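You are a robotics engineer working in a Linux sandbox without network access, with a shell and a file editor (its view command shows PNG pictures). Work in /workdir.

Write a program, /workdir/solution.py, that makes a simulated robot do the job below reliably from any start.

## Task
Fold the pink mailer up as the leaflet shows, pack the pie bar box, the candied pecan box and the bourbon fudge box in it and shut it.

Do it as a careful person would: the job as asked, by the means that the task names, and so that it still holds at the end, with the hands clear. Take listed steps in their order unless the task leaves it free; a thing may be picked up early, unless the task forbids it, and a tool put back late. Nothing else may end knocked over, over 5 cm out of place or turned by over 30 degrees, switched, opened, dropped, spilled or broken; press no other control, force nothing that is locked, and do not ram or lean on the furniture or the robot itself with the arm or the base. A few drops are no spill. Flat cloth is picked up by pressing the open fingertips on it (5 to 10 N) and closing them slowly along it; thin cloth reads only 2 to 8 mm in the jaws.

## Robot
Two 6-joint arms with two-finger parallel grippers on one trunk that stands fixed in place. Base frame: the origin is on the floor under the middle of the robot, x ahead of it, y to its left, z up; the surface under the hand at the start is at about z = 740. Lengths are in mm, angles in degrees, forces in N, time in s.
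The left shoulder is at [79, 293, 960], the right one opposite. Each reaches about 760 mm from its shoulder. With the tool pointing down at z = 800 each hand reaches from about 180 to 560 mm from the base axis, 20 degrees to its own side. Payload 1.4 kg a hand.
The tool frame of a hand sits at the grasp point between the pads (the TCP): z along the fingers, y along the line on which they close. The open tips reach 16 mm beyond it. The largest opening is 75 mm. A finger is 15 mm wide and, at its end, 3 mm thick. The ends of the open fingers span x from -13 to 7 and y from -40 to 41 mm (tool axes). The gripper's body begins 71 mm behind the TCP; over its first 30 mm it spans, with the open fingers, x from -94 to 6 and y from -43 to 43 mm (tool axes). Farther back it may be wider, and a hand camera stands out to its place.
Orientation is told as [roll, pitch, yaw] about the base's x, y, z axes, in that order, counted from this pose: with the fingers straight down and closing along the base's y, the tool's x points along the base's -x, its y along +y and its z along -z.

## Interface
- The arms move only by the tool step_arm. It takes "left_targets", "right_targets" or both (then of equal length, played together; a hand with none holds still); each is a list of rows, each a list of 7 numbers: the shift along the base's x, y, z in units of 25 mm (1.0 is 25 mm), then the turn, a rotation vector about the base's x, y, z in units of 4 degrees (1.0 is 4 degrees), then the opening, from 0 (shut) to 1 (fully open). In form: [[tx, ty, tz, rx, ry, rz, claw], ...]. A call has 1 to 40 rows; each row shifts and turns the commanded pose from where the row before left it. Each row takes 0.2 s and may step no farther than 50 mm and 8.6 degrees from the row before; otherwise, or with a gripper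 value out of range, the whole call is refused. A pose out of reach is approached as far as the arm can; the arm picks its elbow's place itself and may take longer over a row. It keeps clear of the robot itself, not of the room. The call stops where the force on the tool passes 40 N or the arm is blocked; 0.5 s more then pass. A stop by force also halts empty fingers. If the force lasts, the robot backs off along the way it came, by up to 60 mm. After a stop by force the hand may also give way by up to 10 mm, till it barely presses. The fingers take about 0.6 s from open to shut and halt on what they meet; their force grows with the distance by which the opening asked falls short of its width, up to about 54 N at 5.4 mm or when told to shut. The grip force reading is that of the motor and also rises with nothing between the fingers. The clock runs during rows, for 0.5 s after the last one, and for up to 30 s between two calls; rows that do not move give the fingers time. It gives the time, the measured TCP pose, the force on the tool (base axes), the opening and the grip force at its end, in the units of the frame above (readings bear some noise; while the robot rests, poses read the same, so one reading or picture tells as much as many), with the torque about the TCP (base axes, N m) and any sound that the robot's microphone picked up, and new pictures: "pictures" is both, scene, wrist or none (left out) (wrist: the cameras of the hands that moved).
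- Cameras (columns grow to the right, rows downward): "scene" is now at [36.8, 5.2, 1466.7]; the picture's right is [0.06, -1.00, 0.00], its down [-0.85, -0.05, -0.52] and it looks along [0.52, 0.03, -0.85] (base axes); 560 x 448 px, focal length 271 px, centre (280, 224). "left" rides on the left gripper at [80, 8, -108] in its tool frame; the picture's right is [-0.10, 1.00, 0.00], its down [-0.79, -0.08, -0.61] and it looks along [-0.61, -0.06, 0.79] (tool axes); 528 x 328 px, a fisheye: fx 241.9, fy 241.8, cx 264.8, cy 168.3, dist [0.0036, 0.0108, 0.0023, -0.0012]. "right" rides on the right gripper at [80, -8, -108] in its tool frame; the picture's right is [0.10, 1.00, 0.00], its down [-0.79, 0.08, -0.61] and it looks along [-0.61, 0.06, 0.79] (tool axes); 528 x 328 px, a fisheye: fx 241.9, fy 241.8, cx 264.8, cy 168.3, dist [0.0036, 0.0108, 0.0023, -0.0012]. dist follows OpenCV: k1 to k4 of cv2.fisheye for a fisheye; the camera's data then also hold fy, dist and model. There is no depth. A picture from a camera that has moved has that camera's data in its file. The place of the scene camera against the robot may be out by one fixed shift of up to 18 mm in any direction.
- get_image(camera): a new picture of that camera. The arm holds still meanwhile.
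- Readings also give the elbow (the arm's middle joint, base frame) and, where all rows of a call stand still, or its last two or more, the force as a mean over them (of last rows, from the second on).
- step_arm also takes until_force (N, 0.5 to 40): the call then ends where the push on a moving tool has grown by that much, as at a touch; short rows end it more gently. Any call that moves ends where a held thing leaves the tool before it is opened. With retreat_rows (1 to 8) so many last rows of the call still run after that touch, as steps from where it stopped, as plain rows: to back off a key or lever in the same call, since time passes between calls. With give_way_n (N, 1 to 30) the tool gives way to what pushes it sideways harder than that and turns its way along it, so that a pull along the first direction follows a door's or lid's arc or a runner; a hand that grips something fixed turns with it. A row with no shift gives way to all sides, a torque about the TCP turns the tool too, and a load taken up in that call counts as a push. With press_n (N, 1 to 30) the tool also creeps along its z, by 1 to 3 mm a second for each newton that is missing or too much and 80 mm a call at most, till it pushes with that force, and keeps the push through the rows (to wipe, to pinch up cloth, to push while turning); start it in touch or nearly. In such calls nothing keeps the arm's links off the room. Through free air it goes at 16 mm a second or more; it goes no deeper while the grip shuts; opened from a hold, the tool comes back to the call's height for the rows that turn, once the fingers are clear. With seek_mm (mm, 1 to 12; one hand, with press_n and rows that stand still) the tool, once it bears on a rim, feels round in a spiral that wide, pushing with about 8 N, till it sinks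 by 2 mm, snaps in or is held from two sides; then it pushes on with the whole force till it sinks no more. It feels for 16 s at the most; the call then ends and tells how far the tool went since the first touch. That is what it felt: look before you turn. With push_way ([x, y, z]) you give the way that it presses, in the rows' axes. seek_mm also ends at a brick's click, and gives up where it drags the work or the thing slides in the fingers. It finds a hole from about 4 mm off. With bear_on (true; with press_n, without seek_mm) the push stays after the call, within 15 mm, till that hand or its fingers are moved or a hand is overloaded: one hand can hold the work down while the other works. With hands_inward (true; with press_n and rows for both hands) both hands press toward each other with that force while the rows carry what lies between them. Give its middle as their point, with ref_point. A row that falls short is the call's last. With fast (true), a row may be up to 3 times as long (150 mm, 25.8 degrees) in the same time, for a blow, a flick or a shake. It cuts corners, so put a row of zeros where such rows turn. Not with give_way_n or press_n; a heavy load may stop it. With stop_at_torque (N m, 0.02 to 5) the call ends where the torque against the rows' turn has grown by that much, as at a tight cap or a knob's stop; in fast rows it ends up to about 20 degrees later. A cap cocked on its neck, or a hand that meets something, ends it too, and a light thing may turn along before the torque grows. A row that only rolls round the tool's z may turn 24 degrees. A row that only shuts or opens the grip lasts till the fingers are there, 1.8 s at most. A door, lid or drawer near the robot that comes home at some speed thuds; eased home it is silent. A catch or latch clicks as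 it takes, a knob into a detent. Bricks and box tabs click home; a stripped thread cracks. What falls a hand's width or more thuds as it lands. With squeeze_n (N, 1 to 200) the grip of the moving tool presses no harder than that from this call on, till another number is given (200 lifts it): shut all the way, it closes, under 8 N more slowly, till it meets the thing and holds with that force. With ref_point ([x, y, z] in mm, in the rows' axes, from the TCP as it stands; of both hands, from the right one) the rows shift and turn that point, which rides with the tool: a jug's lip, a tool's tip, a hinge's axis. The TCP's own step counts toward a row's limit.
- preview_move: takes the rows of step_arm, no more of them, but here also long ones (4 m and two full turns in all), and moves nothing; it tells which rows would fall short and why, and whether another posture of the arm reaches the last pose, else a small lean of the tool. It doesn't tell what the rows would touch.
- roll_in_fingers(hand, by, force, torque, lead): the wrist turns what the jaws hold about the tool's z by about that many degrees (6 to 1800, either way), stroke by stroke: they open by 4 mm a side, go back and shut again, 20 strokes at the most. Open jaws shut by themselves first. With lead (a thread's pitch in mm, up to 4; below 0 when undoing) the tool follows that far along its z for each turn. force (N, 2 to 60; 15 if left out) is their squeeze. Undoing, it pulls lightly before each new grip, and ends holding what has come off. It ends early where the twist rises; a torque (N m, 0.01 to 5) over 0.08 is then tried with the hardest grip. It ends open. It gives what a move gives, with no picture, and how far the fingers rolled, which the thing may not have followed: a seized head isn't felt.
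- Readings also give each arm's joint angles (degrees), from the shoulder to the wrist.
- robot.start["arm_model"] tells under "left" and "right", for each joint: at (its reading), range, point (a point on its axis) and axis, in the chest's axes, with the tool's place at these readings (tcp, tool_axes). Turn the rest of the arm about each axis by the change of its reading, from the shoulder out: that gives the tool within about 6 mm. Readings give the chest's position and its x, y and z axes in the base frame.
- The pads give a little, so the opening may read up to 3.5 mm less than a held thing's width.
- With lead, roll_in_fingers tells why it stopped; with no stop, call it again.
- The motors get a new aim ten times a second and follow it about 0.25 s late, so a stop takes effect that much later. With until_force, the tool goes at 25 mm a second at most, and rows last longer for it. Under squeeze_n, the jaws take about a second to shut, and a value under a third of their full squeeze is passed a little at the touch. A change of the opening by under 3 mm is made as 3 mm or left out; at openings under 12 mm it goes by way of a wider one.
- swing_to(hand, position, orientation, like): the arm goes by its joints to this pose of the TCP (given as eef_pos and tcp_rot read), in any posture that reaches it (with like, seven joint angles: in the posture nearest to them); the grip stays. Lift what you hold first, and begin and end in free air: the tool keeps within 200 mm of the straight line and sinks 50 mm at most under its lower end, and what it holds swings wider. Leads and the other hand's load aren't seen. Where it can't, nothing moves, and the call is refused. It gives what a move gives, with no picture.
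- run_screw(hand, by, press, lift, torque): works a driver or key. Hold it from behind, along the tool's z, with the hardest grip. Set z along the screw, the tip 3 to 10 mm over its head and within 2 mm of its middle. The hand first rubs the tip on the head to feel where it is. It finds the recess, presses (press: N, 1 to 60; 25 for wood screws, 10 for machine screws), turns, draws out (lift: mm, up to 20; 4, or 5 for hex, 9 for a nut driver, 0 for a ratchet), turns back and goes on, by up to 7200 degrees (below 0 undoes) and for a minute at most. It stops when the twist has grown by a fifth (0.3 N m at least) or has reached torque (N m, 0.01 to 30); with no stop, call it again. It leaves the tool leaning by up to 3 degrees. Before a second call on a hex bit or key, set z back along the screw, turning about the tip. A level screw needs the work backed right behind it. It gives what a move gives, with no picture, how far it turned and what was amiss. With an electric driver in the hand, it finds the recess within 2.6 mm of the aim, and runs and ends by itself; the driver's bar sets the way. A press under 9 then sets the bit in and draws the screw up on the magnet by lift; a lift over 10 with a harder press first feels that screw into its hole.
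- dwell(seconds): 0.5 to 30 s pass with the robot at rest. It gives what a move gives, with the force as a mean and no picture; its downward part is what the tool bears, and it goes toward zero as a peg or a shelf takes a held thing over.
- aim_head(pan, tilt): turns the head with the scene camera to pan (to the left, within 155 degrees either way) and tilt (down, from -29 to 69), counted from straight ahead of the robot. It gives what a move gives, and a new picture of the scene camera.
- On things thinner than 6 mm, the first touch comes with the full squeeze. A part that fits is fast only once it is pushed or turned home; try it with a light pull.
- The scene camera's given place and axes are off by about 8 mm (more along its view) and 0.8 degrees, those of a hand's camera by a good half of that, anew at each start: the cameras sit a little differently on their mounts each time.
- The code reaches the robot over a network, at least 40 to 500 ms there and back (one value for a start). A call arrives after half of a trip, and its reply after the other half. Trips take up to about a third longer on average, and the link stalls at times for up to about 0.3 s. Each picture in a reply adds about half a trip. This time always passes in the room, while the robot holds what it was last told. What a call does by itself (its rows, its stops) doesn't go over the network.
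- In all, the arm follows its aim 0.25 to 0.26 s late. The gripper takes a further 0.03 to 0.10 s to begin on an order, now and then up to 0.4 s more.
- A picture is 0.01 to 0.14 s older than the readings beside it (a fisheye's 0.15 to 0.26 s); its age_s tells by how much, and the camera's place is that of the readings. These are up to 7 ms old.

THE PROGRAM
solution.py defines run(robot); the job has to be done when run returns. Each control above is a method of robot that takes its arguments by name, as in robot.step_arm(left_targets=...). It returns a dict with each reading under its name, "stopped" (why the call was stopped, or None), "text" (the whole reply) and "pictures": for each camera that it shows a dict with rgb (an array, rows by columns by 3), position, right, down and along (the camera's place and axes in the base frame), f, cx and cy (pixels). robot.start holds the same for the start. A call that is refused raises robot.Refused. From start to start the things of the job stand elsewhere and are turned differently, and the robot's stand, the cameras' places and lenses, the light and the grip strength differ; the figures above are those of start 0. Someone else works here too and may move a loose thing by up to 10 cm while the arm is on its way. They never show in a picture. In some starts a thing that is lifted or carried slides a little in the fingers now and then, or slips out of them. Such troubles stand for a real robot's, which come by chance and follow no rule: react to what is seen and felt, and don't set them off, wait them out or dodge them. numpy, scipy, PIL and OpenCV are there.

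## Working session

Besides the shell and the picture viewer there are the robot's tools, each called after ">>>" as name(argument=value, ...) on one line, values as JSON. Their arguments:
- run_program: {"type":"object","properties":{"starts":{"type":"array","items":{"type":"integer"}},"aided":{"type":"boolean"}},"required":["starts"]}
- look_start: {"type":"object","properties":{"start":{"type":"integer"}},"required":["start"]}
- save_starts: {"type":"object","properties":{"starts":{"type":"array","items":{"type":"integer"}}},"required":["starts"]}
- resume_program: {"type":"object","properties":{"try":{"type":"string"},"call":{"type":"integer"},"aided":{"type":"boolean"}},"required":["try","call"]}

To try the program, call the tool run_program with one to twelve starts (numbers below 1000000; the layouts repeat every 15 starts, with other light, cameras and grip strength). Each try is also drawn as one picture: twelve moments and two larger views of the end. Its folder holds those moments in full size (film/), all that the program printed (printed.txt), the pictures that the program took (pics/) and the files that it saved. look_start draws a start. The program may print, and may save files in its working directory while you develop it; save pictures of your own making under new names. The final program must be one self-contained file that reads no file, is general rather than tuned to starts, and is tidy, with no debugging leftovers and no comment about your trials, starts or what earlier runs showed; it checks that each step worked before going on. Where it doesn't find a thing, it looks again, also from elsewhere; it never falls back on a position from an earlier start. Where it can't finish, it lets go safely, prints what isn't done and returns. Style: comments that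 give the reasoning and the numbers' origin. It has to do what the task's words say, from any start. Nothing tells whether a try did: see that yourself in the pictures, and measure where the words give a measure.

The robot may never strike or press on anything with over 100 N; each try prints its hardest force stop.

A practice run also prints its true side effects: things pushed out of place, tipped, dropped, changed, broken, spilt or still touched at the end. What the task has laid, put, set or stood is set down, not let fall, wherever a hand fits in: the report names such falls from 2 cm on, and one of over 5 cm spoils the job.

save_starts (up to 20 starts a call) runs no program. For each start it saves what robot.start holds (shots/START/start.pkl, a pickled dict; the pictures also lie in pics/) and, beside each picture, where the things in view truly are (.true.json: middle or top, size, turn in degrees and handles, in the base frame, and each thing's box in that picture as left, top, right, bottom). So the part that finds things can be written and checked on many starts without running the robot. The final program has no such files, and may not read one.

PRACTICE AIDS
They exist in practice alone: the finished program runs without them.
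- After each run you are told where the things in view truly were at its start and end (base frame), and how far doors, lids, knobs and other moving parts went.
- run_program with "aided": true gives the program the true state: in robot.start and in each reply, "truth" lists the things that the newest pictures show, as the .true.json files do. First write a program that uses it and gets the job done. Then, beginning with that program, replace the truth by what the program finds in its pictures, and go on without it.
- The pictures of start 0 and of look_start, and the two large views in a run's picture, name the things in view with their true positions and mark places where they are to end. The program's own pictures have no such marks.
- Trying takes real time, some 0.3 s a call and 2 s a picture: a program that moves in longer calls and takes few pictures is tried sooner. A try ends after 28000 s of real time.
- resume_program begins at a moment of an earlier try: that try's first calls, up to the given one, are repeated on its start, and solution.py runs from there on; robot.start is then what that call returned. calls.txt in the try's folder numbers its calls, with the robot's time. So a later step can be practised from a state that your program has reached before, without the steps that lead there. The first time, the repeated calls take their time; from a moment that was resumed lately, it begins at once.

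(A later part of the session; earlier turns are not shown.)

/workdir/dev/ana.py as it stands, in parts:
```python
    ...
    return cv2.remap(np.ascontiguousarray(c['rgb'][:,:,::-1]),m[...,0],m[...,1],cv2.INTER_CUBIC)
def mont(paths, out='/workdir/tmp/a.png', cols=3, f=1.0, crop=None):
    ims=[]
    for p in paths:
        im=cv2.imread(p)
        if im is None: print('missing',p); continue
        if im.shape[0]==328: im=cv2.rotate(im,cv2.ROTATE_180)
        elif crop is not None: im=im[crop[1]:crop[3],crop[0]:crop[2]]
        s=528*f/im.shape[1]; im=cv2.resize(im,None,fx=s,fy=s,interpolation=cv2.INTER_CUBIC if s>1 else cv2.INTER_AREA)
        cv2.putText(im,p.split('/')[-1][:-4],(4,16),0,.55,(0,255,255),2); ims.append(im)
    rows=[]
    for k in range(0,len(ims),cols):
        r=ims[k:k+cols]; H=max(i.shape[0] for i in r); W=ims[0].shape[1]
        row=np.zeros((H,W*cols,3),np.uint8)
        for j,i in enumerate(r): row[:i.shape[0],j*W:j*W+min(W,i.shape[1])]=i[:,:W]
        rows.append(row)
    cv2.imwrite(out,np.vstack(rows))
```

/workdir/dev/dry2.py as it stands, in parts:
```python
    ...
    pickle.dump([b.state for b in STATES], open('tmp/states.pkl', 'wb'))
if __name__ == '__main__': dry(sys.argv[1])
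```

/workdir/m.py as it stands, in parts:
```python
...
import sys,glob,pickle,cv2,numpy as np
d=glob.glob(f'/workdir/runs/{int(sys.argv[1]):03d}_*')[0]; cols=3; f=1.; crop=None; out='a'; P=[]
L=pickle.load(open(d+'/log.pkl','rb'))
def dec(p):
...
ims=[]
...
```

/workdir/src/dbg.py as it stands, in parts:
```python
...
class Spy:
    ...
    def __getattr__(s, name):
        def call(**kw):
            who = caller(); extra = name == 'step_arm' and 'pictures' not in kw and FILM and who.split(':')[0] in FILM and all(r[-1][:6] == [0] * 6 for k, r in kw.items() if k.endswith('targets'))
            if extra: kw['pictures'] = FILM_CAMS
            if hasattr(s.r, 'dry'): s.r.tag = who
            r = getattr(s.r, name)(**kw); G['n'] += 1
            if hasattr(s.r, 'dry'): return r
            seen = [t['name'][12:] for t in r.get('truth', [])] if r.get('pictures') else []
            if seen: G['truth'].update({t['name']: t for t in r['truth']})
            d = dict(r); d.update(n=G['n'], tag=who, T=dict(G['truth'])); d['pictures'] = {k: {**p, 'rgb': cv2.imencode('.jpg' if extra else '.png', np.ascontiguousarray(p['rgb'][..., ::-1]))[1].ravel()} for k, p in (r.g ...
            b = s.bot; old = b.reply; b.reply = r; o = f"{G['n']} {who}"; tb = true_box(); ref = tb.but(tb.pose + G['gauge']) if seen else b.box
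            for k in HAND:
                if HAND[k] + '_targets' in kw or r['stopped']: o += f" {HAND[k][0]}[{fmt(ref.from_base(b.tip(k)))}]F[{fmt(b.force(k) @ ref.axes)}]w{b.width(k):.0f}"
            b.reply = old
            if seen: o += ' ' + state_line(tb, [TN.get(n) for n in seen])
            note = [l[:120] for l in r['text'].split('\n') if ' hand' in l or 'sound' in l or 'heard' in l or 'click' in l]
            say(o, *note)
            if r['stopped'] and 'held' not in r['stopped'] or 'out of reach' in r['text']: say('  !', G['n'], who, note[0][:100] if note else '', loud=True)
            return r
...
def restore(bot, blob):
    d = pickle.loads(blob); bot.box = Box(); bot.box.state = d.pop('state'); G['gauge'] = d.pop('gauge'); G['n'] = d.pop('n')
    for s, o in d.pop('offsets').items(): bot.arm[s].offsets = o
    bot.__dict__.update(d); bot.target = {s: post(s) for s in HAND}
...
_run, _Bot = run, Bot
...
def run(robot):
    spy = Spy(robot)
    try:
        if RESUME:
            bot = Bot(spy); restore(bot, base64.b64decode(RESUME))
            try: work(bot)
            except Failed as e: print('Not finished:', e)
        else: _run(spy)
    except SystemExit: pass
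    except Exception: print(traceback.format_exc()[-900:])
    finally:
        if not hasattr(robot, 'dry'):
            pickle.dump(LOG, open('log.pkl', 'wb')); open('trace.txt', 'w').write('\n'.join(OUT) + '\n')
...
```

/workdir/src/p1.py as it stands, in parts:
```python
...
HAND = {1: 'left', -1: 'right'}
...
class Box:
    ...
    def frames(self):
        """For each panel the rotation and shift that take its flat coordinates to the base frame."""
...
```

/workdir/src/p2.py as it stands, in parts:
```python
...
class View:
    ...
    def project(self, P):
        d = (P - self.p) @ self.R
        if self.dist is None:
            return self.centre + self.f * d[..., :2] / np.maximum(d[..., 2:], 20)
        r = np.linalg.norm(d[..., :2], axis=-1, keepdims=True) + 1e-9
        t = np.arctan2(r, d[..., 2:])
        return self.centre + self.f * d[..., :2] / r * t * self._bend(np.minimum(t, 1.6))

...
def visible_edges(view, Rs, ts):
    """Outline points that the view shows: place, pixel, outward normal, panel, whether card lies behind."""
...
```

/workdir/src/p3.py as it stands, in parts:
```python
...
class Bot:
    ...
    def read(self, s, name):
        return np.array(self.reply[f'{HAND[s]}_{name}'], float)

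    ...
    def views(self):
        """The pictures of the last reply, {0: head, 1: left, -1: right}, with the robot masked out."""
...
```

>>> run_program(starts=[10,2,7,13], aided=true)

```text
start 10: the program ran to its end; ended at 49 s after 17 calls; force stops 0; side effects: none; picture: runs/072_start10/film.png
truly, at the start (base frame, mm): pink mailer middle [403.0, 2.0, 741.0], turned -95.0 degrees; pie bar box middle [452.0, 451.0, 750.0], turned -39.0 degrees; pink mailer inside top [407.0, 2.0, 743.0], turned -95.0 degrees; candied pecan box middle [526.0, 282.0, 750.0], turned -170.0 degrees; bourbon fudge box middle [488.0, -385.0, 750.0], turned -78.0 degrees; pink mailer left front ear middle [320.0, 139.0, 741.0], turned to -0.0 degrees (shut 90.0, open 0.0); pink mailer left inner wall middle [421.0, 206.0, 741.0], turned to 0.0 degrees (shut 90.0, open 0.0); pink mailer left wall top middle [418.0, 171.0, 741.0], turned to 0.0 degrees (shut 90.0, open 0.0); pink mailer left outer wall middle [415.0, 137.0, 741.0], turned to 0.0 degrees (shut 90.0, open 0.0); pink mailer right front ear middle [297.0, -117.0, 741.0], turned to -0.0 degrees (shut 90.0, open 0.0); pink mailer front wall middle [308.0, 11.0, 741.0], turned to 0.0 degrees (shut 90.0, open 0.0); pink mailer left back ear middle [508.0, 122.0, 741.0], turned to 0.0 degrees (shut 90.0, open 0.0); pink mailer right outer wall middle [390.0, -132.0, 741.0], turned to 0.0 degrees (shut 90.0, open 0.0); pink mailer right wall top middle [387.0, -167.0, 741.0], turned to 0.0 degrees (shut 90.0, open 0.0); pink mailer right inner wall middle [384.0, -201.0, 741.0], turned to 0.0 degrees (shut 90.0, open 0.0); pink mailer back wall middle [498.0, -7.0, 741.0], turned to -0.0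 degrees (shut 90.0, open 0.0)
truly, at the end (base frame, mm): pink mailer middle [403.0, 2.0, 741.0], turned -95.0 degrees; pie bar box middle [452.0, 451.0, 750.0], turned -39.0 degrees; pink mailer inside top [407.0, 2.0, 743.0], turned -95.0 degrees; candied pecan box middle [526.0, 282.0, 750.0], turned -170.0 degrees; bourbon fudge box middle [488.0, -385.0, 750.0], turned -78.0 degrees; pink mailer right inner wall middle [384.0, -201.0, 741.0], turned to 0.0 degrees (shut 90.0, open 0.0); pink mailer left inner wall middle [421.0, 206.0, 741.0], turned to 0.0 degrees (shut 90.0, open 0.0)
truly, parts that move: pink mailer left front ear turns from 90 (shut) to 0 (open) degrees: -0 at the start, -0 to -0 on the way, -0 at the end; pink mailer left inner wall turns from 90 (shut) to 0 (open) degrees: 0 at the start, 0 to 0 on the way, 0 at the end; pink mailer left wall top turns from 90 (shut) to 0 (open) degrees: 0 at the start, 0 to 0 on the way, 0 at the end; pink mailer left outer wall turns from 90 (shut) to 0 (open) degrees: 0 at the start, 0 to 0 on the way, 0 at the end; pink mailer right front ear turns from 90 (shut) to 0 (open) degrees: -0 at the start, -0 to -0 on the way, -0 at the end; pink mailer front wall turns from 90 (shut) to 0 (open) degrees: 0 at the start, 0 to 0 on the way, 0 at the end; pink mailer left back ear turns from 90 (shut) to 0 (open) degrees: 0 at the start, 0 to 0 on the way, 0 at the end; pink mailer right outer wall turns from 90 (shut) to 0 (open) degrees: 0 at the start, 0 to 0 on the way, 0 at the end
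Traceback (most recent call last):
  File "solution.py", line 1497, in run
    else: _run(spy)
          ~~~~^^^^^
  File "solution.py", line 1398, in run
    clear_table(bot)
    ~~~~~~~~~~~^^^^^
  File "solution.py", line 944, in clear_table
    locate_goods(bot, GOODS)
    ~~~~~~~~~~~~^^^^^^^^^^^^
  File "solution.py", line 1487, in locate_goods
    say(o); LOG[-1]['snap0'] = snapshot(bot)
            ~~~^^^^
IndexError: list index out of range

start 2: the program ran to its end; ended at 50 s after 17 calls; force stops 0; side effects: none; picture: runs/072_start2/film.png
truly, at the start (base frame, mm): pink mailer middle [334.0, -128.0, 741.0], turned -79.0 degrees; pie bar box middle [298.0, 241.0, 750.0], turned -110.0 degrees; pink mailer inside top [338.0, -127.0, 743.0], turned -79.0 degrees; candied pecan box middle [446.0, 277.0, 750.0], turned 151.0 degrees; bourbon fudge box middle [596.0, -369.0, 750.0], turned 130.0 degrees; pink mailer right outer wall middle [359.0, -260.0, 741.0], turned to 0.0 degrees (shut 90.0, open 0.0); pink mailer right front ear middle [265.0, -271.0, 741.0], turned to -0.0 degrees (shut 90.0, open 0.0); pink mailer right wall top middle [365.0, -295.0, 741.0], turned to 0.0 degrees (shut 90.0, open 0.0); pink mailer front wall middle [241.0, -145.0, 741.0], turned to 0.0 degrees (shut 90.0, open 0.0); pink mailer right inner wall middle [372.0, -328.0, 741.0], turned to 0.0 degrees (shut 90.0, open 0.0); pink mailer right back ear middle [450.0, -237.0, 741.0], turned to 0.0 degrees (shut 90.0, open 0.0); pink mailer left inner wall middle [297.0, 73.0, 741.0], turned to 0.0 degrees (shut 90.0, open 0.0); pink mailer back wall middle [428.0, -110.0, 741.0], turned to -0.0 degrees (shut 90.0, open 0.0); pink mailer left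 wall top middle [303.0, 39.0, 741.0], turned to 0.0 degrees (shut 90.0, open 0.0); pink mailer left outer wall middle [310.0, 5.0, 741.0], turned to 0.0 degrees (shut 90.0, open 0.0); pink mailer left back ear middle [403.0, 16.0, 741.0], turned to 0.0 degrees (shut 90.0, open 0.0)
truly, at the end (base frame, mm): pink mailer middle [334.0, -128.0, 741.0], turned -79.0 degrees; pie bar box middle [298.0, 241.0, 750.0], turned -110.0 degrees; pink mailer inside top [338.0, -127.0, 743.0], turned -79.0 degrees; candied pecan box middle [446.0, 277.0, 750.0], turned 151.0 degrees; bourbon fudge box middle [596.0, -369.0, 750.0], turned 130.0 degrees; pink mailer right inner wall middle [372.0, -328.0, 741.0], turned to 0.0 degrees (shut 90.0, open 0.0); pink mailer right front ear middle [265.0, -271.0, 741.0], turned to -0.0 degrees (shut 90.0, open 0.0); pink mailer right wall top middle [365.0, -295.0, 741.0], turned to 0.0 degrees (shut 90.0, open 0.0); pink mailer right outer wall middle [359.0, -260.0, 741.0], turned to 0.0 degrees (shut 90.0, open 0.0); folded teal t-shirt middle [548.0, 787.0, 791.0], turned -90.0 degrees; pink mailer right back ear middle [450.0, -237.0, 741.0], turned to 0.0 degrees (shut 90.0, open 0.0); folded teal t-shirt middle [555.0, 787.0, 771.0], turned -89.0 degrees; folded teal t-shirt middle [542.0, 792.0, 750.0], turned -91.0 degrees
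truly, parts that move: pink mailer right outer wall turns from 90 (shut) to 0 (open) degrees: 0 at the start, 0 to 0 on the way, 0 at the end; pink mailer right front ear turns from 90 (shut) to 0 (open) degrees: -0 at the start, -0 to -0 on the way, -0 at the end; pink mailer right wall top turns from 90 (shut) to 0 (open) degrees: 0 at the start, 0 to 0 on the way, 0 at the end; pink mailer front wall turns from 90 (shut) to 0 (open) degrees: 0 at the start, 0 to 0 on the way, 0 at the end; pink mailer right inner wall turns from 90 (shut) to 0 (open) degrees: 0 at the start, 0 to 0 on the way, 0 at the end; pink mailer right back ear turns from 90 (shut) to 0 (open) degrees: 0 at the start, 0 to 0 on the way, 0 at the end; pink mailer left inner wall turns from 90 (shut) to 0 (open) degrees: 0 at the start, 0 to 0 on the way, 0 at the end; pink mailer back wall turns from 90 (shut) to 0 (open) degrees: -0 at the start, -0 to -0 on the way, -0 at the end
Traceback (most recent call last):
  File "solution.py", line 1497, in run
    else: _run(spy)
          ~~~~^^^^^
  File "solution.py", line 1398, in run
    clear_table(bot)
    ~~~~~~~~~~~^^^^^
  File "solution.py", line 944, in clear_table
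    locate_goods(bot, GOODS)
    ~~~~~~~~~~~~^^^^^^^^^^^^
  File "solution.py", line 1487, in locate_goods
    say(o); LOG[-1]['snap0'] = snapshot(bot)
            ~~~^^^^
IndexError: list index out of range

start 7: the program ran to its end; ended at 54 s after 17 calls; force stops 0; side effects: none; picture: runs/072_start7/film.png
truly, at the start (base frame, mm): pink mailer middle [439.0, 204.0, 741.0], turned -107.0 degrees; pie bar box middle [289.0, 406.0, 750.0], turned -24.0 degrees; pink mailer inside top [442.0, 203.0, 743.0], turned -107.0 degrees; candied pecan box middle [604.0, 510.0, 750.0], turned -102.0 degrees; bourbon fudge box middle [612.0, -178.0, 750.0], turned 111.0 degrees; pink mailer right inner wall middle [377.0, 9.0, 741.0], turned to 0.0 degrees (shut 90.0, open 0.0); pink mailer right wall top middle [388.0, 42.0, 741.0], turned to 0.0 degrees (shut 90.0, open 0.0); pink mailer right front ear middle [310.0, 110.0, 741.0], turned to -0.0 degrees (shut 90.0, open 0.0); pink mailer right outer wall middle [398.0, 75.0, 741.0], turned to 0.0 degrees (shut 90.0, open 0.0); pink mailer front wall middle [348.0, 233.0, 741.0], turned to 0.0 degrees (shut 90.0, open 0.0); pink mailer left front ear middle [387.0, 355.0, 741.0], turned to -0.0 degrees (shut 90.0, open 0.0); pink mailer right back ear middle [490.0, 53.0, 741.0], turned to 0.0 degrees (shut 90.0, open 0.0); pink mailer left outer wall middle [479.0, 333.0, 741.0], turned to 0.0 degrees (shut 90.0, open 0.0); pink mailer left wall top middle [490.0, 366.0, 741.0], turned to 0.0 degrees (shut 90.0, open 0.0); pink mailer left inner wall middle [500.0, 399.0, 741.0], turned to 0.0 degrees (shut 90.0, open 0.0); pink mailer back wall middle [530.0, 176.0, 741.0], turned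 to -0.0 degrees (shut 90.0, open 0.0)
truly, at the end (base frame, mm): pink mailer middle [439.0, 204.0, 741.0], turned -107.0 degrees; pie bar box middle [289.0, 406.0, 750.0], turned -24.0 degrees; pink mailer inside top [442.0, 203.0, 743.0], turned -107.0 degrees; candied pecan box middle [604.0, 510.0, 750.0], turned -102.0 degrees; bourbon fudge box middle [612.0, -178.0, 750.0], turned 111.0 degrees; pink mailer left front ear middle [387.0, 355.0, 741.0], turned to -0.0 degrees (shut 90.0, open 0.0); pink mailer left inner wall middle [500.0, 399.0, 741.0], turned to 0.0 degrees (shut 90.0, open 0.0); pink mailer left wall top middle [490.0, 366.0, 741.0], turned to 0.0 degrees (shut 90.0, open 0.0); pink mailer left outer wall middle [479.0, 333.0, 741.0], turned to 0.0 degrees (shut 90.0, open 0.0); pink mailer front wall middle [348.0, 233.0, 741.0], turned to 0.0 degrees (shut 90.0, open 0.0)
truly, parts that move: pink mailer right inner wall turns from 90 (shut) to 0 (open) degrees: 0 at the start, 0 to 0 on the way, 0 at the end; pink mailer right wall top turns from 90 (shut) to 0 (open) degrees: 0 at the start, 0 to 0 on the way, 0 at the end; pink mailer right front ear turns from 90 (shut) to 0 (open) degrees: -0 at the start, -0 to -0 on the way, -0 at the end; pink mailer right outer wall turns from 90 (shut) to 0 (open) degrees: 0 at the start, 0 to 0 on the way, 0 at the end; pink mailer front wall turns from 90 (shut) to 0 (open) degrees: 0 at the start, 0 to 0 on the way, 0 at the end; pink mailer left front ear turns from 90 (shut) to 0 (open) degrees: -0 at the start, -0 to -0 on the way, -0 at the end; pink mailer right back ear turns from 90 (shut) to 0 (open) degrees: 0 at the start, 0 to 0 on the way, 0 at the end; pink mailer left outer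 wall turns from 90 (shut) to 0 (open) degrees: 0 at the start, 0 to 0 on the way, 0 at the end
Traceback (most recent call last):
  File "solution.py", line 1497, in run
    else: _run(spy)
          ~~~~^^^^^
  File "solution.py", line 1398, in run
    clear_table(bot)
    ~~~~~~~~~~~^^^^^
  File "solution.py", line 944, in clear_table
    locate_goods(bot, GOODS)
    ~~~~~~~~~~~~^^^^^^^^^^^^
  File "solution.py", line 1487, in locate_goods
    say(o); LOG[-1]['snap0'] = snapshot(bot)
            ~~~^^^^
IndexError: list index out of range

start 13: the program ran to its end; ended at 50 s after 17 calls; force stops 0; side effects: none; picture: runs/072_start13/film.png
truly, at the start (base frame, mm): pink mailer middle [452.0, 54.0, 741.0], turned -124.0 degrees; pie bar box middle [409.0, 417.0, 750.0], turned 73.0 degrees; pink mailer inside top [456.0, 51.0, 743.0], turned -124.0 degrees; candied pecan box middle [692.0, 342.0, 750.0], turned 9.0 degrees; bourbon fudge box middle [503.0, -201.0, 750.0], turned 48.0 degrees; pink mailer right front ear middle [302.0, 0.0, 741.0], turned to -0.0 degrees (shut 90.0, open 0.0); pink mailer right inner wall middle [338.0, -115.0, 741.0], turned to 0.0 degrees (shut 90.0, open 0.0); pink mailer right wall top middle [357.0, -87.0, 741.0], turned to 0.0 degrees (shut 90.0, open 0.0); pink mailer right outer wall middle [377.0, -58.0, 741.0], turned to 0.0 degrees (shut 90.0, open 0.0); pink mailer front wall middle [373.0, 107.0, 741.0], turned to 0.0 degrees (shut 90.0, open 0.0); pink mailer right back ear middle [458.0, -106.0, 741.0], turned to 0.0 degrees (shut 90.0, open 0.0); pink mailer left front ear middle [446.0, 213.0, 741.0], turned to -0.0 degrees (shut 90.0, open 0.0); pink mailer back wall middle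 [531.0, 0.0, 741.0], turned to -0.0 degrees (shut 90.0, open 0.0); pink mailer right lid wing middle [545.0, -149.0, 741.0], turned to 0.0 degrees (shut 90.0, open 0.0); pink mailer left outer wall middle [528.0, 165.0, 741.0], turned to 0.0 degrees (shut 90.0, open 0.0); pink mailer left wall top middle [548.0, 194.0, 741.0], turned to 0.0 degrees (shut 90.0, open 0.0)
truly, at the end (base frame, mm): pink mailer middle [452.0, 54.0, 741.0], turned -124.0 degrees; pie bar box middle [409.0, 417.0, 750.0], turned 73.0 degrees; pink mailer inside top [456.0, 51.0, 743.0], turned -124.0 degrees; candied pecan box middle [692.0, 342.0, 750.0], turned 9.0 degrees; bourbon fudge box middle [503.0, -201.0, 750.0], turned 48.0 degrees; pink mailer left front ear middle [446.0, 213.0, 741.0], turned to -0.0 degrees (shut 90.0, open 0.0)
truly, parts that move: pink mailer right front ear turns from 90 (shut) to 0 (open) degrees: -0 at the start, -0 to -0 on the way, -0 at the end; pink mailer right inner wall turns from 90 (shut) to 0 (open) degrees: 0 at the start, 0 to 0 on the way, 0 at the end; pink mailer right wall top turns from 90 (shut) to 0 (open) degrees: 0 at the start, 0 to 0 on the way, 0 at the end; pink mailer right outer wall turns from 90 (shut) to 0 (open) degrees: 0 at the start, 0 to 0 on the way, 0 at the end; pink mailer front wall turns from 90 (shut) to 0 (open) degrees: 0 at the start, 0 to 0 on the way, 0 at the end; pink mailer right back ear turns from 90 (shut) to 0 (open) degrees: 0 at the start, 0 to 0 on the way, 0 at the end; pink mailer left front ear turns from 90 (shut) to 0 (open) degrees: -0 at the start, -0 to -0 on the way, -0 at the end; pink mailer back wall turns from 90 (shut) to 0 (open) degrees: -0 at the start, -0 to -0 on the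 way, -0 at the end
Traceback (most recent call last):
  File "solution.py", line 1497, in run
    else: _run(spy)
          ~~~~^^^^^
  File "solution.py", line 1398, in run
    clear_table(bot)
    ~~~~~~~~~~~^^^^^
  File "solution.py", line 944, in clear_table
    locate_goods(bot, GOODS)
    ~~~~~~~~~~~~^^^^^^^^^^^^
  File "solution.py", line 1487, in locate_goods
    say(o); LOG[-1]['snap0'] = snapshot(bot)
            ~~~^^^^
IndexError: list index out of range
```

```bash
cd /workdir && sed -i "s/hasattr(s.r, 'dry')/type(s.r).__name__ == 'Fake'/g; s/not hasattr(robot, 'dry')/type(robot).__name__ != 'Fake'/" src/dbg.py && ./mk "FILM=('prise_lid','crease_tuck','crease_front','raise_walls','fold_ear','push_upright','crease_side','roll_side','open_lid','fold_wing','carry')"
cat > dev/off.py <<'E'
# offline helpers for logs of the new program
import pickle, glob, sys, json
exec(''.join(open(f'/workdir/src/{n}.py').read() for n in ('p1','p2','p3','p4','p5','p6','dbg')))
np.set_printoptions(precision=1, suppress=True, linewidth=200)
def load(run):
    d = glob.glob(f'/workdir/runs/{run}')[0]; L = pickle.load(open(d + '/log.pkl', 'rb'))
    return L, int(d.split('start')[1].split('_')[0])
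def full(r): return {**r, 'pictures': {k: {**p, 'rgb': cv2.imdecode(p['rgb'], 1)[..., ::-1]} for k, p in r['pictures'].items()}}
class R0: pass
def bot_at(L, start, n):
    rb = R0(); rb.start = pickle.load(open(f'/workdir/shots/{start % 15}/start.pkl', 'rb')); b = _Bot(rb)
    snaps = [x.get('snap') or x.get('snap0') for x in L if x['n'] <= n and (x.get('snap') or x.get('snap0'))] or [[x.get('snap') or x.get('snap0') for x in L if x.get('snap') or x.get('snap0')][0]]
    restore(b, snaps[-1]); r = [x for x in L if x['n'] == n][0]; b.reply = full(r); return b, r
def draw(view, box, rgb, f=1., goods=()):
    im = cv2.resize(np.ascontiguousarray(rgb[..., ::-1]), None, fx=f, fy=f, interpolation=cv2.INTER_CUBIC)
    im[cv2.resize(view.hidden, None, fx=f, fy=f) > 0, 0] = 170
    X, uv, n, K, inner = visible_edges(view, *box.frames())
    for p, b in zip(uv, inner): cv2.circle(im, tuple(np.round((p + .5) * f - .5).astype(int)), 1, (255, 255, 0) if b else (0, 255, 0), -1)
    for P in goods: cv2.polylines(im, [cv2.convexHull(np.round((view.project(P) + .5) * f - .5).astype(np.int32))], True, (255, 0, 0))
    return im
def sheet(ims, cols=3, out='/workdir/tmp/a.png'):
    H, W = max(i.shape[0] for i in ims), max(i.shape[1] for i in ims); S = np.zeros((H * -(-len(ims) // cols), W * cols, 3), np.uint8)
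    for k, i in enumerate(ims): S[k // cols * H:, k % cols * W:][:i.shape[0], :i.shape[1]] = i
    cv2.imwrite(out, S)
def show(run, calls, f=1.):
    L, st = load(run); ims = []
    for n in calls:
        b, r = bot_at(L, st, n)
        for s, v in b.views().items():
            im = draw(v, b.box, b.reply['pictures'][HAND.get(s, 'scene')]['rgb'], f * (1 if s else 1.5))
            im = cv2.rotate(im, cv2.ROTATE_180) if s else im[int(130 * f):int(458 * f), int(156 * f):int(684 * f)].copy()
            cv2.putText(im, f'{st}/{n}', (4, 16), 0, .55, (0, 255, 255), 2); ims.append(im)
    return ims
if __name__ == '__main__' and len(sys.argv) > 2 and sys.argv[0].endswith('off.py'): sheet(show(sys.argv[1], list(map(int, sys.argv[2:]))))
E
sed -i "s|d=glob.glob(f'/workdir/runs/{int(sys.argv\[1\]):03d}_\*')\[0\]|d=glob.glob('/workdir/runs/'+sys.argv[1].replace('/','_start'))[0]|" m.py; sed -i "s|glob.glob(f'/workdir/runs/{run}')|glob.glob('/workdir/runs/' + run.replace('/', '_start'))|" dev/off.py; sed -i "s|glob.glob(f'runs/{sys.argv\[1\]}\*')|glob.glob('runs/'+sys.argv[1].replace('/','_start'))|" mk; grep -n glob.glob m.py mk dev/off.py | cut -c1-160
```

```text
m.py:4:d=glob.glob('/workdir/runs/'+sys.argv[1].replace('/','_start'))[0]; cols=3; f=1.; crop=None; out='a'; P=[]
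mk:8:L=pickle.load(open(glob.glob('runs/'+sys.argv[1].replace('/','_start'))[0]+'/log.pkl','rb'))
dev/off.py:6:    d = glob.glob('/workdir/runs/' + run.replace('/', '_start'))[0]; L = pickle.load(open(d + '/log.pkl', 'rb'))
```

>>> run_program(starts=[10,7,13], aided=true)

```text
start 10: the program ran to its end; ended at 946 s after 316 calls; force stops 3, the hardest at 40 N; side effects: none; picture: runs/073_start10/film.png
truly, at the start (base frame, mm): pink mailer middle [403.0, 2.0, 741.0], turned -95.0 degrees; pie bar box middle [452.0, 451.0, 750.0], turned -39.0 degrees; pink mailer inside top [407.0, 2.0, 743.0], turned -95.0 degrees; candied pecan box middle [526.0, 282.0, 750.0], turned -170.0 degrees; bourbon fudge box middle [488.0, -385.0, 750.0], turned -78.0 degrees; pink mailer left front ear middle [320.0, 139.0, 741.0], turned to -0.0 degrees (shut 90.0, open 0.0); pink mailer left inner wall middle [421.0, 206.0, 741.0], turned to 0.0 degrees (shut 90.0, open 0.0); pink mailer left wall top middle [418.0, 171.0, 741.0], turned to 0.0 degrees (shut 90.0, open 0.0); pink mailer left outer wall middle [415.0, 137.0, 741.0], turned to 0.0 degrees (shut 90.0, open 0.0); pink mailer right front ear middle [297.0, -117.0, 741.0], turned to -0.0 degrees (shut 90.0, open 0.0); pink mailer front wall middle [308.0, 11.0, 741.0], turned to 0.0 degrees (shut 90.0, open 0.0); pink mailer left back ear middle [508.0, 122.0, 741.0], turned to 0.0 degrees (shut 90.0, open 0.0); pink mailer right outer wall middle [390.0, -132.0, 741.0], turned to 0.0 degrees (shut 90.0, open 0.0); pink mailer right wall top middle [387.0, -167.0, 741.0], turned to 0.0 degrees (shut 90.0, open 0.0); pink mailer right inner wall middle [384.0, -201.0, 741.0], turned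 to 0.0 degrees (shut 90.0, open 0.0); pink mailer back wall middle [498.0, -7.0, 741.0], turned to -0.0 degrees (shut 90.0, open 0.0)
truly, at the end (base frame, mm): pink mailer middle [435.0, 3.0, 741.0], turned -89.0 degrees; pie bar box middle [452.0, 451.0, 750.0], turned -39.0 degrees; pink mailer inside top [439.0, 3.0, 743.0], turned -89.0 degrees; candied pecan box middle [376.0, 496.0, 750.0], turned -90.0 degrees; bourbon fudge box middle [422.0, -435.0, 750.0], turned -90.0 degrees; pink mailer right inner wall middle [437.0, -130.0, 829.0], turned to 13.7 degrees (shut 90.0, open 0.0); pink mailer right wall top middle [437.0, -137.0, 796.0], turned to 37.0 degrees (shut 90.0, open 0.0); pink mailer left lid wing middle [529.0, 120.0, 864.0], turned to 0.1 degrees (shut 90.0, open 0.0); pink mailer right lid wing middle [533.0, -111.0, 864.0], turned to 0.6 degrees (shut 90.0, open 0.0); pink mailer left inner wall middle [431.0, 207.0, 742.0], turned to -0.1 degrees (shut 90.0, open 0.0); pink mailer left front ear middle [392.0, 108.0, 776.0], turned to 77.8 degrees (shut 90.0, open 0.0); pink mailer right outer wall middle [437.0, -119.0, 767.0], turned to 53.8 degrees (shut 90.0, open 0.0); pink mailer left wall top middle [432.0, 173.0, 742.0], turned to 0.0 degrees (shut 90.0, open 0.0); pink mailer right front ear middle [396.0, -99.0, 776.0], turned to 87.0 degrees (shut 90.0, open 0.0); pink mailer left back ear middle [477.0, 108.0, 778.0], turned to 80.5 degrees (shut 90.0, open 0.0); pink mailer right back ear middle [480.0, -99.0, 778.0], turned to 84.2 degrees (shut 90.0, open 0.0)
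truly, parts that move: pink mailer left front ear turns from 90 (shut) to 0 (open) degrees: -0 at the start, -53.9 to 169.3 on the way, 77.8 at the end; pink mailer left inner wall turns from 90 (shut) to 0 (open) degrees: 0 at the start, -0.2 to 0 on the way, -0.1 at the end; pink mailer left wall top turns from 90 (shut) to 0 (open) degrees: 0 at the start, 0 to 2 on the way, 0 at the end; pink mailer left outer wall turns from 90 (shut) to 0 (open) degrees: 0 at the start, -2.1 to 0.8 on the way, 0.1 at the end; pink mailer right front ear turns from 90 (shut) to 0 (open) degrees: -0 at the start, -53.9 to 166.4 on the way, 87 at the end; pink mailer front wall turns from 90 (shut) to 0 (open) degrees: 0 at the start, 0 to 154.3 on the way, 80.8 at the end; pink mailer left back ear turns from 90 (shut) to 0 (open) degrees: 0 at the start, -58.5 to 156.1 on the way, 80.5 at the end; pink mailer right outer wall turns from 90 (shut) to 0 (open) degrees: 0 at the start, -0.2 to 97.2 on the way, 53.8 at the end
  ! 222 roll_side:1294 stopped in row 6 (left hand): the force on the tool passed its limit at 40 N (the readings are from 
  FAILED 222 roll_side[-1] FAILED stopped in row 6 (left hand): the force on the tool passed its limit a
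  ! 246 roll_side:1294 stopped in row 2 (left hand): the force on the tool passed its limit at 40 N (the readings are from 
  FAILED 246 roll_side[-1] FAILED stopped in row 2 (left hand): the force on the tool passed its limit a
  ! 296 hold:1068 stopped in row 4 (left hand): the force on the tool passed its limit at 40 N (the readings are from 
  FAILED 296 push_upright[-1] FAILED stopped in row 4 (left hand): the force on the tool passed its limit a
Not finished: ('push_upright', 1) did not work

start 7: the program ran to its end; ended at 794 s after 258 calls; force stops 3, the hardest at 40 N; side effects: none; picture: runs/073_start7/film.png
truly, at the start (base frame, mm): pink mailer middle [439.0, 204.0, 741.0], turned -107.0 degrees; pie bar box middle [289.0, 406.0, 750.0], turned -24.0 degrees; pink mailer inside top [442.0, 203.0, 743.0], turned -107.0 degrees; candied pecan box middle [604.0, 510.0, 750.0], turned -102.0 degrees; bourbon fudge box middle [612.0, -178.0, 750.0], turned 111.0 degrees; pink mailer right inner wall middle [377.0, 9.0, 741.0], turned to 0.0 degrees (shut 90.0, open 0.0); pink mailer right wall top middle [388.0, 42.0, 741.0], turned to 0.0 degrees (shut 90.0, open 0.0); pink mailer right front ear middle [310.0, 110.0, 741.0], turned to -0.0 degrees (shut 90.0, open 0.0); pink mailer right outer wall middle [398.0, 75.0, 741.0], turned to 0.0 degrees (shut 90.0, open 0.0); pink mailer front wall middle [348.0, 233.0, 741.0], turned to 0.0 degrees (shut 90.0, open 0.0); pink mailer left front ear middle [387.0, 355.0, 741.0], turned to -0.0 degrees (shut 90.0, open 0.0); pink mailer right back ear middle [490.0, 53.0, 741.0], turned to 0.0 degrees (shut 90.0, open 0.0); pink mailer left outer wall middle [479.0, 333.0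, 741.0], turned to 0.0 degrees (shut 90.0, open 0.0); pink mailer left wall top middle [490.0, 366.0, 741.0], turned to 0.0 degrees (shut 90.0, open 0.0); pink mailer left inner wall middle [500.0, 399.0, 741.0], turned to 0.0 degrees (shut 90.0, open 0.0); pink mailer back wall middle [530.0, 176.0, 741.0], turned to -0.0 degrees (shut 90.0, open 0.0)
truly, at the end (base frame, mm): pink mailer middle [437.0, -3.0, 741.0], turned -89.0 degrees; pie bar box middle [289.0, 406.0, 750.0], turned -24.0 degrees; pink mailer inside top [441.0, -3.0, 743.0], turned -89.0 degrees; candied pecan box middle [604.0, 510.0, 750.0], turned -102.0 degrees; bourbon fudge box middle [421.0, -438.0, 750.0], turned 90.0 degrees; pink mailer right inner wall middle [438.0, -153.0, 830.0], turned to 0.8 degrees (shut 90.0, open 0.0); pink mailer right wall top middle [438.0, -143.0, 797.0], turned to 17.7 degrees (shut 90.0, open 0.0); pink mailer right lid wing middle [544.0, -118.0, 861.0], turned to -0.1 degrees (shut 90.0, open 0.0); pink mailer left lid wing middle [541.0, 113.0, 861.0], turned to 0.2 degrees (shut 90.0, open 0.0); pink mailer left inner wall middle [435.0, 201.0, 742.0], turned to 0.1 degrees (shut 90.0, open 0.0); pink mailer right outer wall middle [438.0, -124.0, 768.0], turned to 55.6 degrees (shut 90.0, open 0.0); pink mailer right front ear middle [396.0, -102.0, 777.0], turned to 92.3 degrees (shut 90.0, open 0.0); pink mailer left wall top middle [435.0, 167.0, 742.0], turned to -0.0 degrees (shut 90.0, open 0.0); pink mailer left front ear middle [394.0, 99.0, 777.0], turned to 84.7 degrees (shut 90.0, open 0.0); pink mailer right back ear middle [485.0, -106.0, 779.0], turned to 83.2 degrees (shut 90.0, open 0.0); pink mailer left back ear middle [483.0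, 103.0, 779.0], turned to 78.4 degrees (shut 90.0, open 0.0)
truly, parts that move: pink mailer right inner wall turns from 90 (shut) to 0 (open) degrees: 0 at the start, -0.1 to 11.7 on the way, 0.8 at the end; pink mailer right wall top turns from 90 (shut) to 0 (open) degrees: 0 at the start, -0.2 to 44 on the way, 17.7 at the end; pink mailer right front ear turns from 90 (shut) to 0 (open) degrees: -0 at the start, -71.2 to 172 on the way, 92.3 at the end; pink mailer right outer wall turns from 90 (shut) to 0 (open) degrees: 0 at the start, 0 to 106.7 on the way, 55.6 at the end; pink mailer front wall turns from 90 (shut) to 0 (open) degrees: 0 at the start, 0 to 160.2 on the way, 79 at the end; pink mailer left front ear turns from 90 (shut) to 0 (open) degrees: -0 at the start, -71.2 to 166.1 on the way, 84.7 at the end; pink mailer right back ear turns from 90 (shut) to 0 (open) degrees: 0 at the start, -31.2 to 153.4 on the way, 83.2 at the end; pink mailer left outer wall turns from 90 (shut) to 0 (open) degrees: 0 at the start, -0.1 to 1.2 on the way, 0 at the end
  ! 59 crease_tuck:1142 stopped in row 6 (right hand): the force on the tool passed its limit at 40 N (the readings are from
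  FAILED 59 crease_tuck FAILED stopped in row 6 (right hand): the force on the tool passed its limit 
  ! 188 roll_side:1292 stopped in row 8 (left hand): the force on the tool passed its limit at 40 N (the readings are from 
  FAILED 188 roll_side[-1] FAILED stopped in row 8 (left hand): the force on the tool passed its limit a
  ! 253 hold:1068 stopped in row 4 (left hand): the force on the tool passed its limit at 40 N (the readings are from 
  FAILED 253 push_upright[1] FAILED stopped in row 4 (left hand): the force on the tool passed its limit a
Not finished: ('push_upright', 1) did not work

start 13: the program ran to its end; ended at 797 s after 266 calls; force stops 1, the hardest at 40 N; side effects: none; picture: runs/073_start13/film.png
truly, at the start (base frame, mm): pink mailer middle [452.0, 54.0, 741.0], turned -124.0 degrees; pie bar box middle [409.0, 417.0, 750.0], turned 73.0 degrees; pink mailer inside top [456.0, 51.0, 743.0], turned -124.0 degrees; candied pecan box middle [692.0, 342.0, 750.0], turned 9.0 degrees; bourbon fudge box middle [503.0, -201.0, 750.0], turned 48.0 degrees; pink mailer right front ear middle [302.0, 0.0, 741.0], turned to -0.0 degrees (shut 90.0, open 0.0); pink mailer right inner wall middle [338.0, -115.0, 741.0], turned to 0.0 degrees (shut 90.0, open 0.0); pink mailer right wall top middle [357.0, -87.0, 741.0], turned to 0.0 degrees (shut 90.0, open 0.0); pink mailer right outer wall middle [377.0, -58.0, 741.0], turned to 0.0 degrees (shut 90.0, open 0.0); pink mailer front wall middle [373.0, 107.0, 741.0], turned to 0.0 degrees (shut 90.0, open 0.0); pink mailer right back ear middle [458.0, -106.0, 741.0], turned to 0.0 degrees (shut 90.0, open 0.0); pink mailer left front ear middle [446.0, 213.0, 741.0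], turned to -0.0 degrees (shut 90.0, open 0.0); pink mailer back wall middle [531.0, 0.0, 741.0], turned to -0.0 degrees (shut 90.0, open 0.0); pink mailer right lid wing middle [545.0, -149.0, 741.0], turned to 0.0 degrees (shut 90.0, open 0.0); pink mailer left outer wall middle [528.0, 165.0, 741.0], turned to 0.0 degrees (shut 90.0, open 0.0); pink mailer left wall top middle [548.0, 194.0, 741.0], turned to 0.0 degrees (shut 90.0, open 0.0)
truly, at the end (base frame, mm): pink mailer middle [430.0, 0.0, 741.0], turned -93.0 degrees; pie bar box middle [409.0, 417.0, 750.0], turned 73.0 degrees; pink mailer inside top [434.0, 0.0, 743.0], turned -93.0 degrees; candied pecan box middle [474.0, 501.0, 750.0], turned 91.0 degrees; bourbon fudge box middle [429.0, -433.0, 750.0], turned 91.0 degrees; pink mailer right inner wall middle [422.0, -156.0, 826.0], turned to 1.1 degrees (shut 90.0, open 0.0); pink mailer right wall top middle [423.0, -142.0, 795.0], turned to 11.2 degrees (shut 90.0, open 0.0); pink mailer right lid wing middle [538.0, -121.0, 858.0], turned to -3.9 degrees (shut 90.0, open 0.0); pink mailer right outer wall middle [424.0, -122.0, 767.0], turned to 53.3 degrees (shut 90.0, open 0.0); pink mailer left inner wall middle [441.0, 204.0, 742.0], turned to 0.0 degrees (shut 90.0, open 0.0); pink mailer right front ear middle [383.0, -97.0, 777.0], turned to 91.5 degrees (shut 90.0, open 0.0); pink mailer right back ear middle [474.0, -107.0, 780.0], turned to 81.5 degrees (shut 90.0, open 0.0); pink mailer left front ear middle [394.0, 105.0, 777.0], turned to 83.5 degrees (shut 90.0, open 0.0); pink mailer left wall top middle [440.0, 170.0, 742.0], turned to 0.7 degrees (shut 90.0, open 0.0); pink mailer left lid wing middle [549.0, 109.0, 859.0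], turned to 0.2 degrees (shut 90.0, open 0.0); pink mailer left outer wall middle [438.0, 135.0, 742.0], turned to 0.1 degrees (shut 90.0, open 0.0)
truly, parts that move: pink mailer right front ear turns from 90 (shut) to 0 (open) degrees: -0 at the start, -72 to 172 on the way, 91.5 at the end; pink mailer right inner wall turns from 90 (shut) to 0 (open) degrees: 0 at the start, -0.1 to 11.8 on the way, 1.1 at the end; pink mailer right wall top turns from 90 (shut) to 0 (open) degrees: 0 at the start, -0.1 to 26.3 on the way, 11.2 at the end; pink mailer right outer wall turns from 90 (shut) to 0 (open) degrees: 0 at the start, -0.1 to 101.6 on the way, 53.3 at the end; pink mailer front wall turns from 90 (shut) to 0 (open) degrees: 0 at the start, 0 to 160.4 on the way, 78.1 at the end; pink mailer right back ear turns from 90 (shut) to 0 (open) degrees: 0 at the start, -19.7 to 154.2 on the way, 81.5 at the end; pink mailer left front ear turns from 90 (shut) to 0 (open) degrees: -0 at the start, -72 to 165.8 on the way, 83.5 at the end; pink mailer back wall turns from 90 (shut) to 0 (open) degrees: -0 at the start, -0.9 to 145 on the way, 67.6 at the end
  ! 219 roll_side:1292 stopped in row 4 (left hand): the force on the tool passed its limit at 40 N (the readings are from 
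  FAILED 219 roll_side[-1] FAILED stopped in row 4 (left hand): the force on the tool passed its limit a
Not finished: ('push_upright', 1) did not work
```

```bash
cd /workdir; for s in 10 7 13; do echo "## $s"; grep -E "^(==|--)" runs/073_start$s/trace.txt | cut -c1-190 | head -24; done
```

```text
## 10
-- 17 goods pie [444,444,54]e[-8,-7,3] can [522,281,104]e[-4,-1,4] bou [486,-384,12]e[-2,0,0]
-- 26 goods pie [442,444,53]e[-10,-7,2] can [522,281,104]e[-4,-1,4] bou [420,-431,0]e[-2,4,0]
-- 35 goods pie [445,447,50]e[-7,-4,-1] can [372,495,0]e[-4,-1,0] bou [420,-431,0]e[-2,4,0]
== 36 park['candied pecan'] M[403,2,-5]  | m0.99 e[0,0,0]
== 41 drag[] M[403,38,-65]  | m0.92 e[1,-0,0]
== 46 drag[] M[399,34,-88]  | m0.88 e[1,-1,0]
== 58 prise_lid M[399,32,-88] li5 | m0.89 e[0,-1,0]
== 71 crease_tuck M[398,29,-88] li6 tu57 | m0.91 e[-1,-1,1]
== 80 crease_front M[398,33,-87] fr16 li6 tu56 | m0.89 e[-0,-1,0]
== 95 raise_walls M[399,40,-87] fr92 ba92 tu45 Lfe-27 Lbe-27 Rfe-27 Rbe-27 | m0.82 e[1,-1,0] tu-6 Lbe+8 Rbe+9
== 101 carry[] M[399,-16,-30] fr91 ba90 tu54 Lfe-27 Lbe-27 Rfe-27 Rbe-27 | m0.94 e[1,1,0] tu-16
== 107 carry[] M[438,-1,-1] fr89 ba94 li2 tu58 Lfe-27 Lbe-27 Rfe-27 Rbe-27 | m0.93 e[0,1,0]
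== 116 fold_ear[1, -1] M[464,-13,-12] fr111 ba84 tu58 Lbe-27 Lou-2 Rfe-27 Rbe-27 | m0.96 e[0,-0,-0] Lfe+83
== 122 carry[] M[435,2,0] fr92 ba82 tu58 Lbe-27 Rfe-27 Rbe-27 | m0.97 e[1,-1,0]
== 131 fold_ear[1, -1] M[440,6,0] fr82 ba82 tu58 Lfe90 Lbe-27 Rfe-27 Rbe-27 | m0.94 e[0,-1,1]
== 140 fold_ear[1, 1] M[445,11,0] fr82 ba84 tu58 Lfe90 Lbe-27 Rfe-27 Rbe-27 | m0.93 e[1,-2,1]
== 146 carry[] M[435,4,0] fr82 ba83 tu58 Lfe90 Lbe-27 Rfe-27 Rbe-27 | m0.94 e[1,-0,1]
== 155 fold_ear[1, 1] M[440,8,1] fr82 ba84 tu58 Lfe90 Lbe-27 Rfe-27 Rbe-27 | m0.95 e[0,-1,-0]
== 164 fold_ear[1, 1] M[443,10,1] fr82 ba79 tu58 Lfe90 Lbe82 Rfe-27 Rbe-27 | m0.93 e[1,-1,0]
== 173 fold_ear[-1, -1] M[445,13,1] fr84 ba80 tu58 Lfe89 Lbe81 Rfe88 Rbe-27 | m0.93 e[-0,1,0]
== 179 carry[] M[436,2,0] fr82 ba79 tu58 Lfe89 Lbe81 Rfe88 Rbe-27 | m0.95 e[0,0,1]
== 188 fold_ear[-1, 1] M[435,2,0] fr82 ba76 tu58 Lfe89 Lbe81 Rfe88 Rbe84 | m0.95 e[1,1,1]
== 197 push_upright[1] M[435,5,1] fr82 ba92 tu58 Lfe88 Lbe81 Rfe87 Rbe84 | m0.91 e[0,0,0]
== 206 push_upright[1] M[435,7,2] fr82 ba92 tu58 Lfe88 Lbe81 Rfe87 Rbe84 | m0.93 e[1,1,0]
## 7
-- 17 goods pie [286,406,66]e[-3,0,0] can [601,508,168]e[-3,-2,0] bou [610,-178,20]e[-2,0,-1]
-- 26 goods pie [286,406,66]e[-2,0,0] can [601,508,168]e[-3,-2,0] bou [418,-438,0]e[-3,-0,0]
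== 27 park['bourbon fudge'] M[439,204,-17]  | m0.99 e[0,0,0]
== 32 drag[] M[379,39,-15]  | m0.96 e[-1,0,1]
== 37 drag[] M[404,57,-76]  | m0.88 e[-1,0,0]
== 42 drag[] M[405,41,-86]  | m0.92 e[-1,1,0]
== 54 prise_lid M[405,41,-86] li2 | m0.90 e[-1,-0,0]
== 67 crease_tuck FAILED M[405,41,-86] li3 | m0.90 e[-2,1,0]
== 80 crease_tuck M[404,42,-87] li3 tu57 | m0.90 e[-2,1,1]
== 89 crease_front M[405,48,-85] fr17 li3 tu56 | m0.90 e[-2,-0,-0]
== 104 raise_walls M[405,65,-84] fr96 ba87 tu44 Lfe-40 Lbe-31 Rfe-40 Rbe-13 | m0.70 e[-2,1,0] li+68 tu+60 Rfe+10
== 110 carry[] M[426,21,-14] fr95 ba84 tu44 Lfe-40 Lbe-13 Rfe-40 Rbe-13 | m0.90 e[-0,1,-0]
== 116 carry[] M[437,2,0] fr92 ba82 tu44 Lfe-40 Lbe-13 Rfe-40 Rbe-13 | m0.94 e[-1,1,0]
== 125 fold_ear[1, -1] M[445,1,-2] fr82 ba81 tu44 Lfe90 Lbe-13 Rfe-40 Rbe-13 | m0.92 e[-2,1,1] Lfe-8
== 134 fold_ear[1, 1] M[449,5,-1] fr82 ba78 tu44 Lfe90 Lbe79 Rfe-40 Rbe-13 | m0.88 e[-1,0,-0] Lfe-9
== 140 carry[] M[431,2,0] fr82 ba77 tu44 Lfe90 Lbe79 Rfe-37 Rbe-13 | m0.96 e[-1,1,0] Lfe-9
== 149 fold_ear[-1, -1] M[445,5,3] fr64 ba77 tu44 Lfe89 Lbe79 Rfe93 Rbe-13 | m0.93 e[-2,2,1] Lfe-8 Rfe-10
== 158 fold_ear[-1, 1] M[452,0,3] fr78 ba76 tu44 Lfe89 Lbe79 Rfe93 Rbe153 | m0.93 e[-2,2,1] Lfe-7
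== 164 carry[] M[433,1,1] fr78 ba76 tu44 Lfe89 Lbe79 Rfe93 Rbe81 | m0.93 e[-1,2,0]
== 173 push_upright[1] M[438,-2,1] fr78 ba92 tu44 Lfe89 Lbe79 Rfe93 Rbe81 | m0.94 e[-1,2,1]
== 180 crease_side[-1] M[439,-1,2] fr79 ba79 tu44 Lfe89 Lbe79 Rfe92 Rbe80 Rou20 | m0.92 e[-0,1,-0]
== 196 roll_side[-1] FAILED M[445,0,1] fr64 ba63 tu44 Lfe89 Lbe79 Rfe93 Rbe83 Rou57 Rto21 | m0.82 e[2,0,1] Rfe-32 Rou+10 Rto-20
== 202 carry[] M[432,3,1] fr75 ba66 tu44 Lfe89 Lbe79 Rfe93 Rbe83 Rou57 Rto21 | m0.92 e[-0,0,-0]
== 211 push_upright[-1] M[447,1,6] fr78 ba68 tu44 Lfe85 Lbe79 Rfe93 Rbe84 Rou57 Rto18 | m0.89 e[1,2,0]
## 13
-- 17 goods pie [412,410,168]e[3,-7,5] can [692,332,100]e[0,-10,1] bou [494,-207,135]e[-8,-6,-3]
-- 21 goods pie [412,410,168]e[3,-7,5] can [562,328,100]e[-4,-8,6] bou [494,-207,135]e[-8,-6,-3]
-- 30 goods pie [410,410,160]e[1,-7,-3] can [474,494,-2]e[0,-7,-3] bou [494,-207,135]e[-8,-6,-3]
-- 39 goods pie [406,408,160]e[-3,-9,-3] can [474,494,-2]e[0,-7,-3] bou [420,-435,-1]e[-10,-2,-2]
== 40 park['bourbon fudge'] M[452,54,-34]  | m0.97 e[0,0,0]
== 45 drag[] M[431,66,-82]  | m0.96 e[0,1,0]
== 50 drag[] M[414,45,-89]  | m0.94 e[-0,0,-0]
== 62 prise_lid M[414,45,-89] li4 | m0.93 e[-1,-0,-0]
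== 75 crease_tuck M[414,44,-90] li4 tu56 | m0.93 e[-2,1,1]
== 84 crease_front M[415,48,-89] fr16 li4 tu55 | m0.94 e[-1,0,0]
== 99 raise_walls M[416,79,-87] fr96 ba83 tu44 Lfe-40 Lbe-20 Rfe-40 Rbe-20 | m0.85 e[1,1,-0]
== 105 carry[] M[432,18,-14] fr94 ba78 tu44 Lfe-40 Lbe-6 Rfe-40 Rbe-6 | m0.92 e[-1,-1,-0]
== 111 carry[] M[439,6,1] fr93 ba77 tu44 Lfe-40 Lbe-6 Rfe-40 Rbe-6 | m0.94 e[-1,0,-0]
== 120 fold_ear[1, -1] M[471,-10,-12] fr108 ba76 tu44 Lfe-6 Lbe-6 Rfe-40 Rbe-6 | m0.92 e[-2,-1,-0] Lfe+88
== 126 carry[] M[442,3,1] fr98 ba75 tu44 Lfe-6 Lbe-6 Rfe-40 Rbe-6 | m0.95 e[-0,1,-0]
== 135 fold_ear[1, -1] M[471,-6,-11] fr110 ba75 tu44 Lfe4 Lbe-6 Lou-6 Rfe-40 Rbe-6 | m0.94 e[-1,-1,0] Lfe+78
== 141 carry[] M[442,3,1] fr97 ba75 tu44 Lfe4 Lbe-6 Rfe-40 Rbe-6 | m0.95 e[-1,1,-0]
== 150 fold_ear[1, -1] M[450,4,-2] fr82 ba75 tu44 Lfe89 Lbe-6 Rfe-40 Rbe-6 | m0.93 e[-2,-0,1] Lfe-7
== 156 carry[] M[436,8,1] fr83 ba74 tu44 Lfe89 Lbe-6 Rfe-40 Rbe-6 | m0.93 e[-1,1,0] Lfe-7
== 165 fold_ear[1, 1] M[439,10,1] fr83 ba72 tu44 Lfe89 Lbe82 Rfe-40 Rbe-6 | m0.92 e[-1,-0,0] Lfe-7
== 174 fold_ear[-1, -1] M[455,12,4] fr67 ba72 tu44 Lfe88 Lbe82 Rfe92 Rbe-6 | m0.94 e[-2,1,0] Lfe-7 Rfe-10
== 180 carry[] M[438,7,2] fr79 ba72 tu44 Lfe88 Lbe82 Rfe92 Rbe-6 | m0.94 e[-2,1,0] Lfe-7 Rfe-10
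== 189 fold_ear[-1, 1] M[443,3,2] fr79 ba70 tu44 Lfe88 Lbe82 Rfe92 Rbe81 | m0.94 e[-1,2,0] Lfe-6 Rfe-10
== 198 push_upright[1] M[450,-1,3] fr79 ba92 li-4 tu44 Lfe88 Lbe82 Rfe92 Rbe81 Rwi-4 | m0.95 e[-2,1,-0] Rfe-10
```

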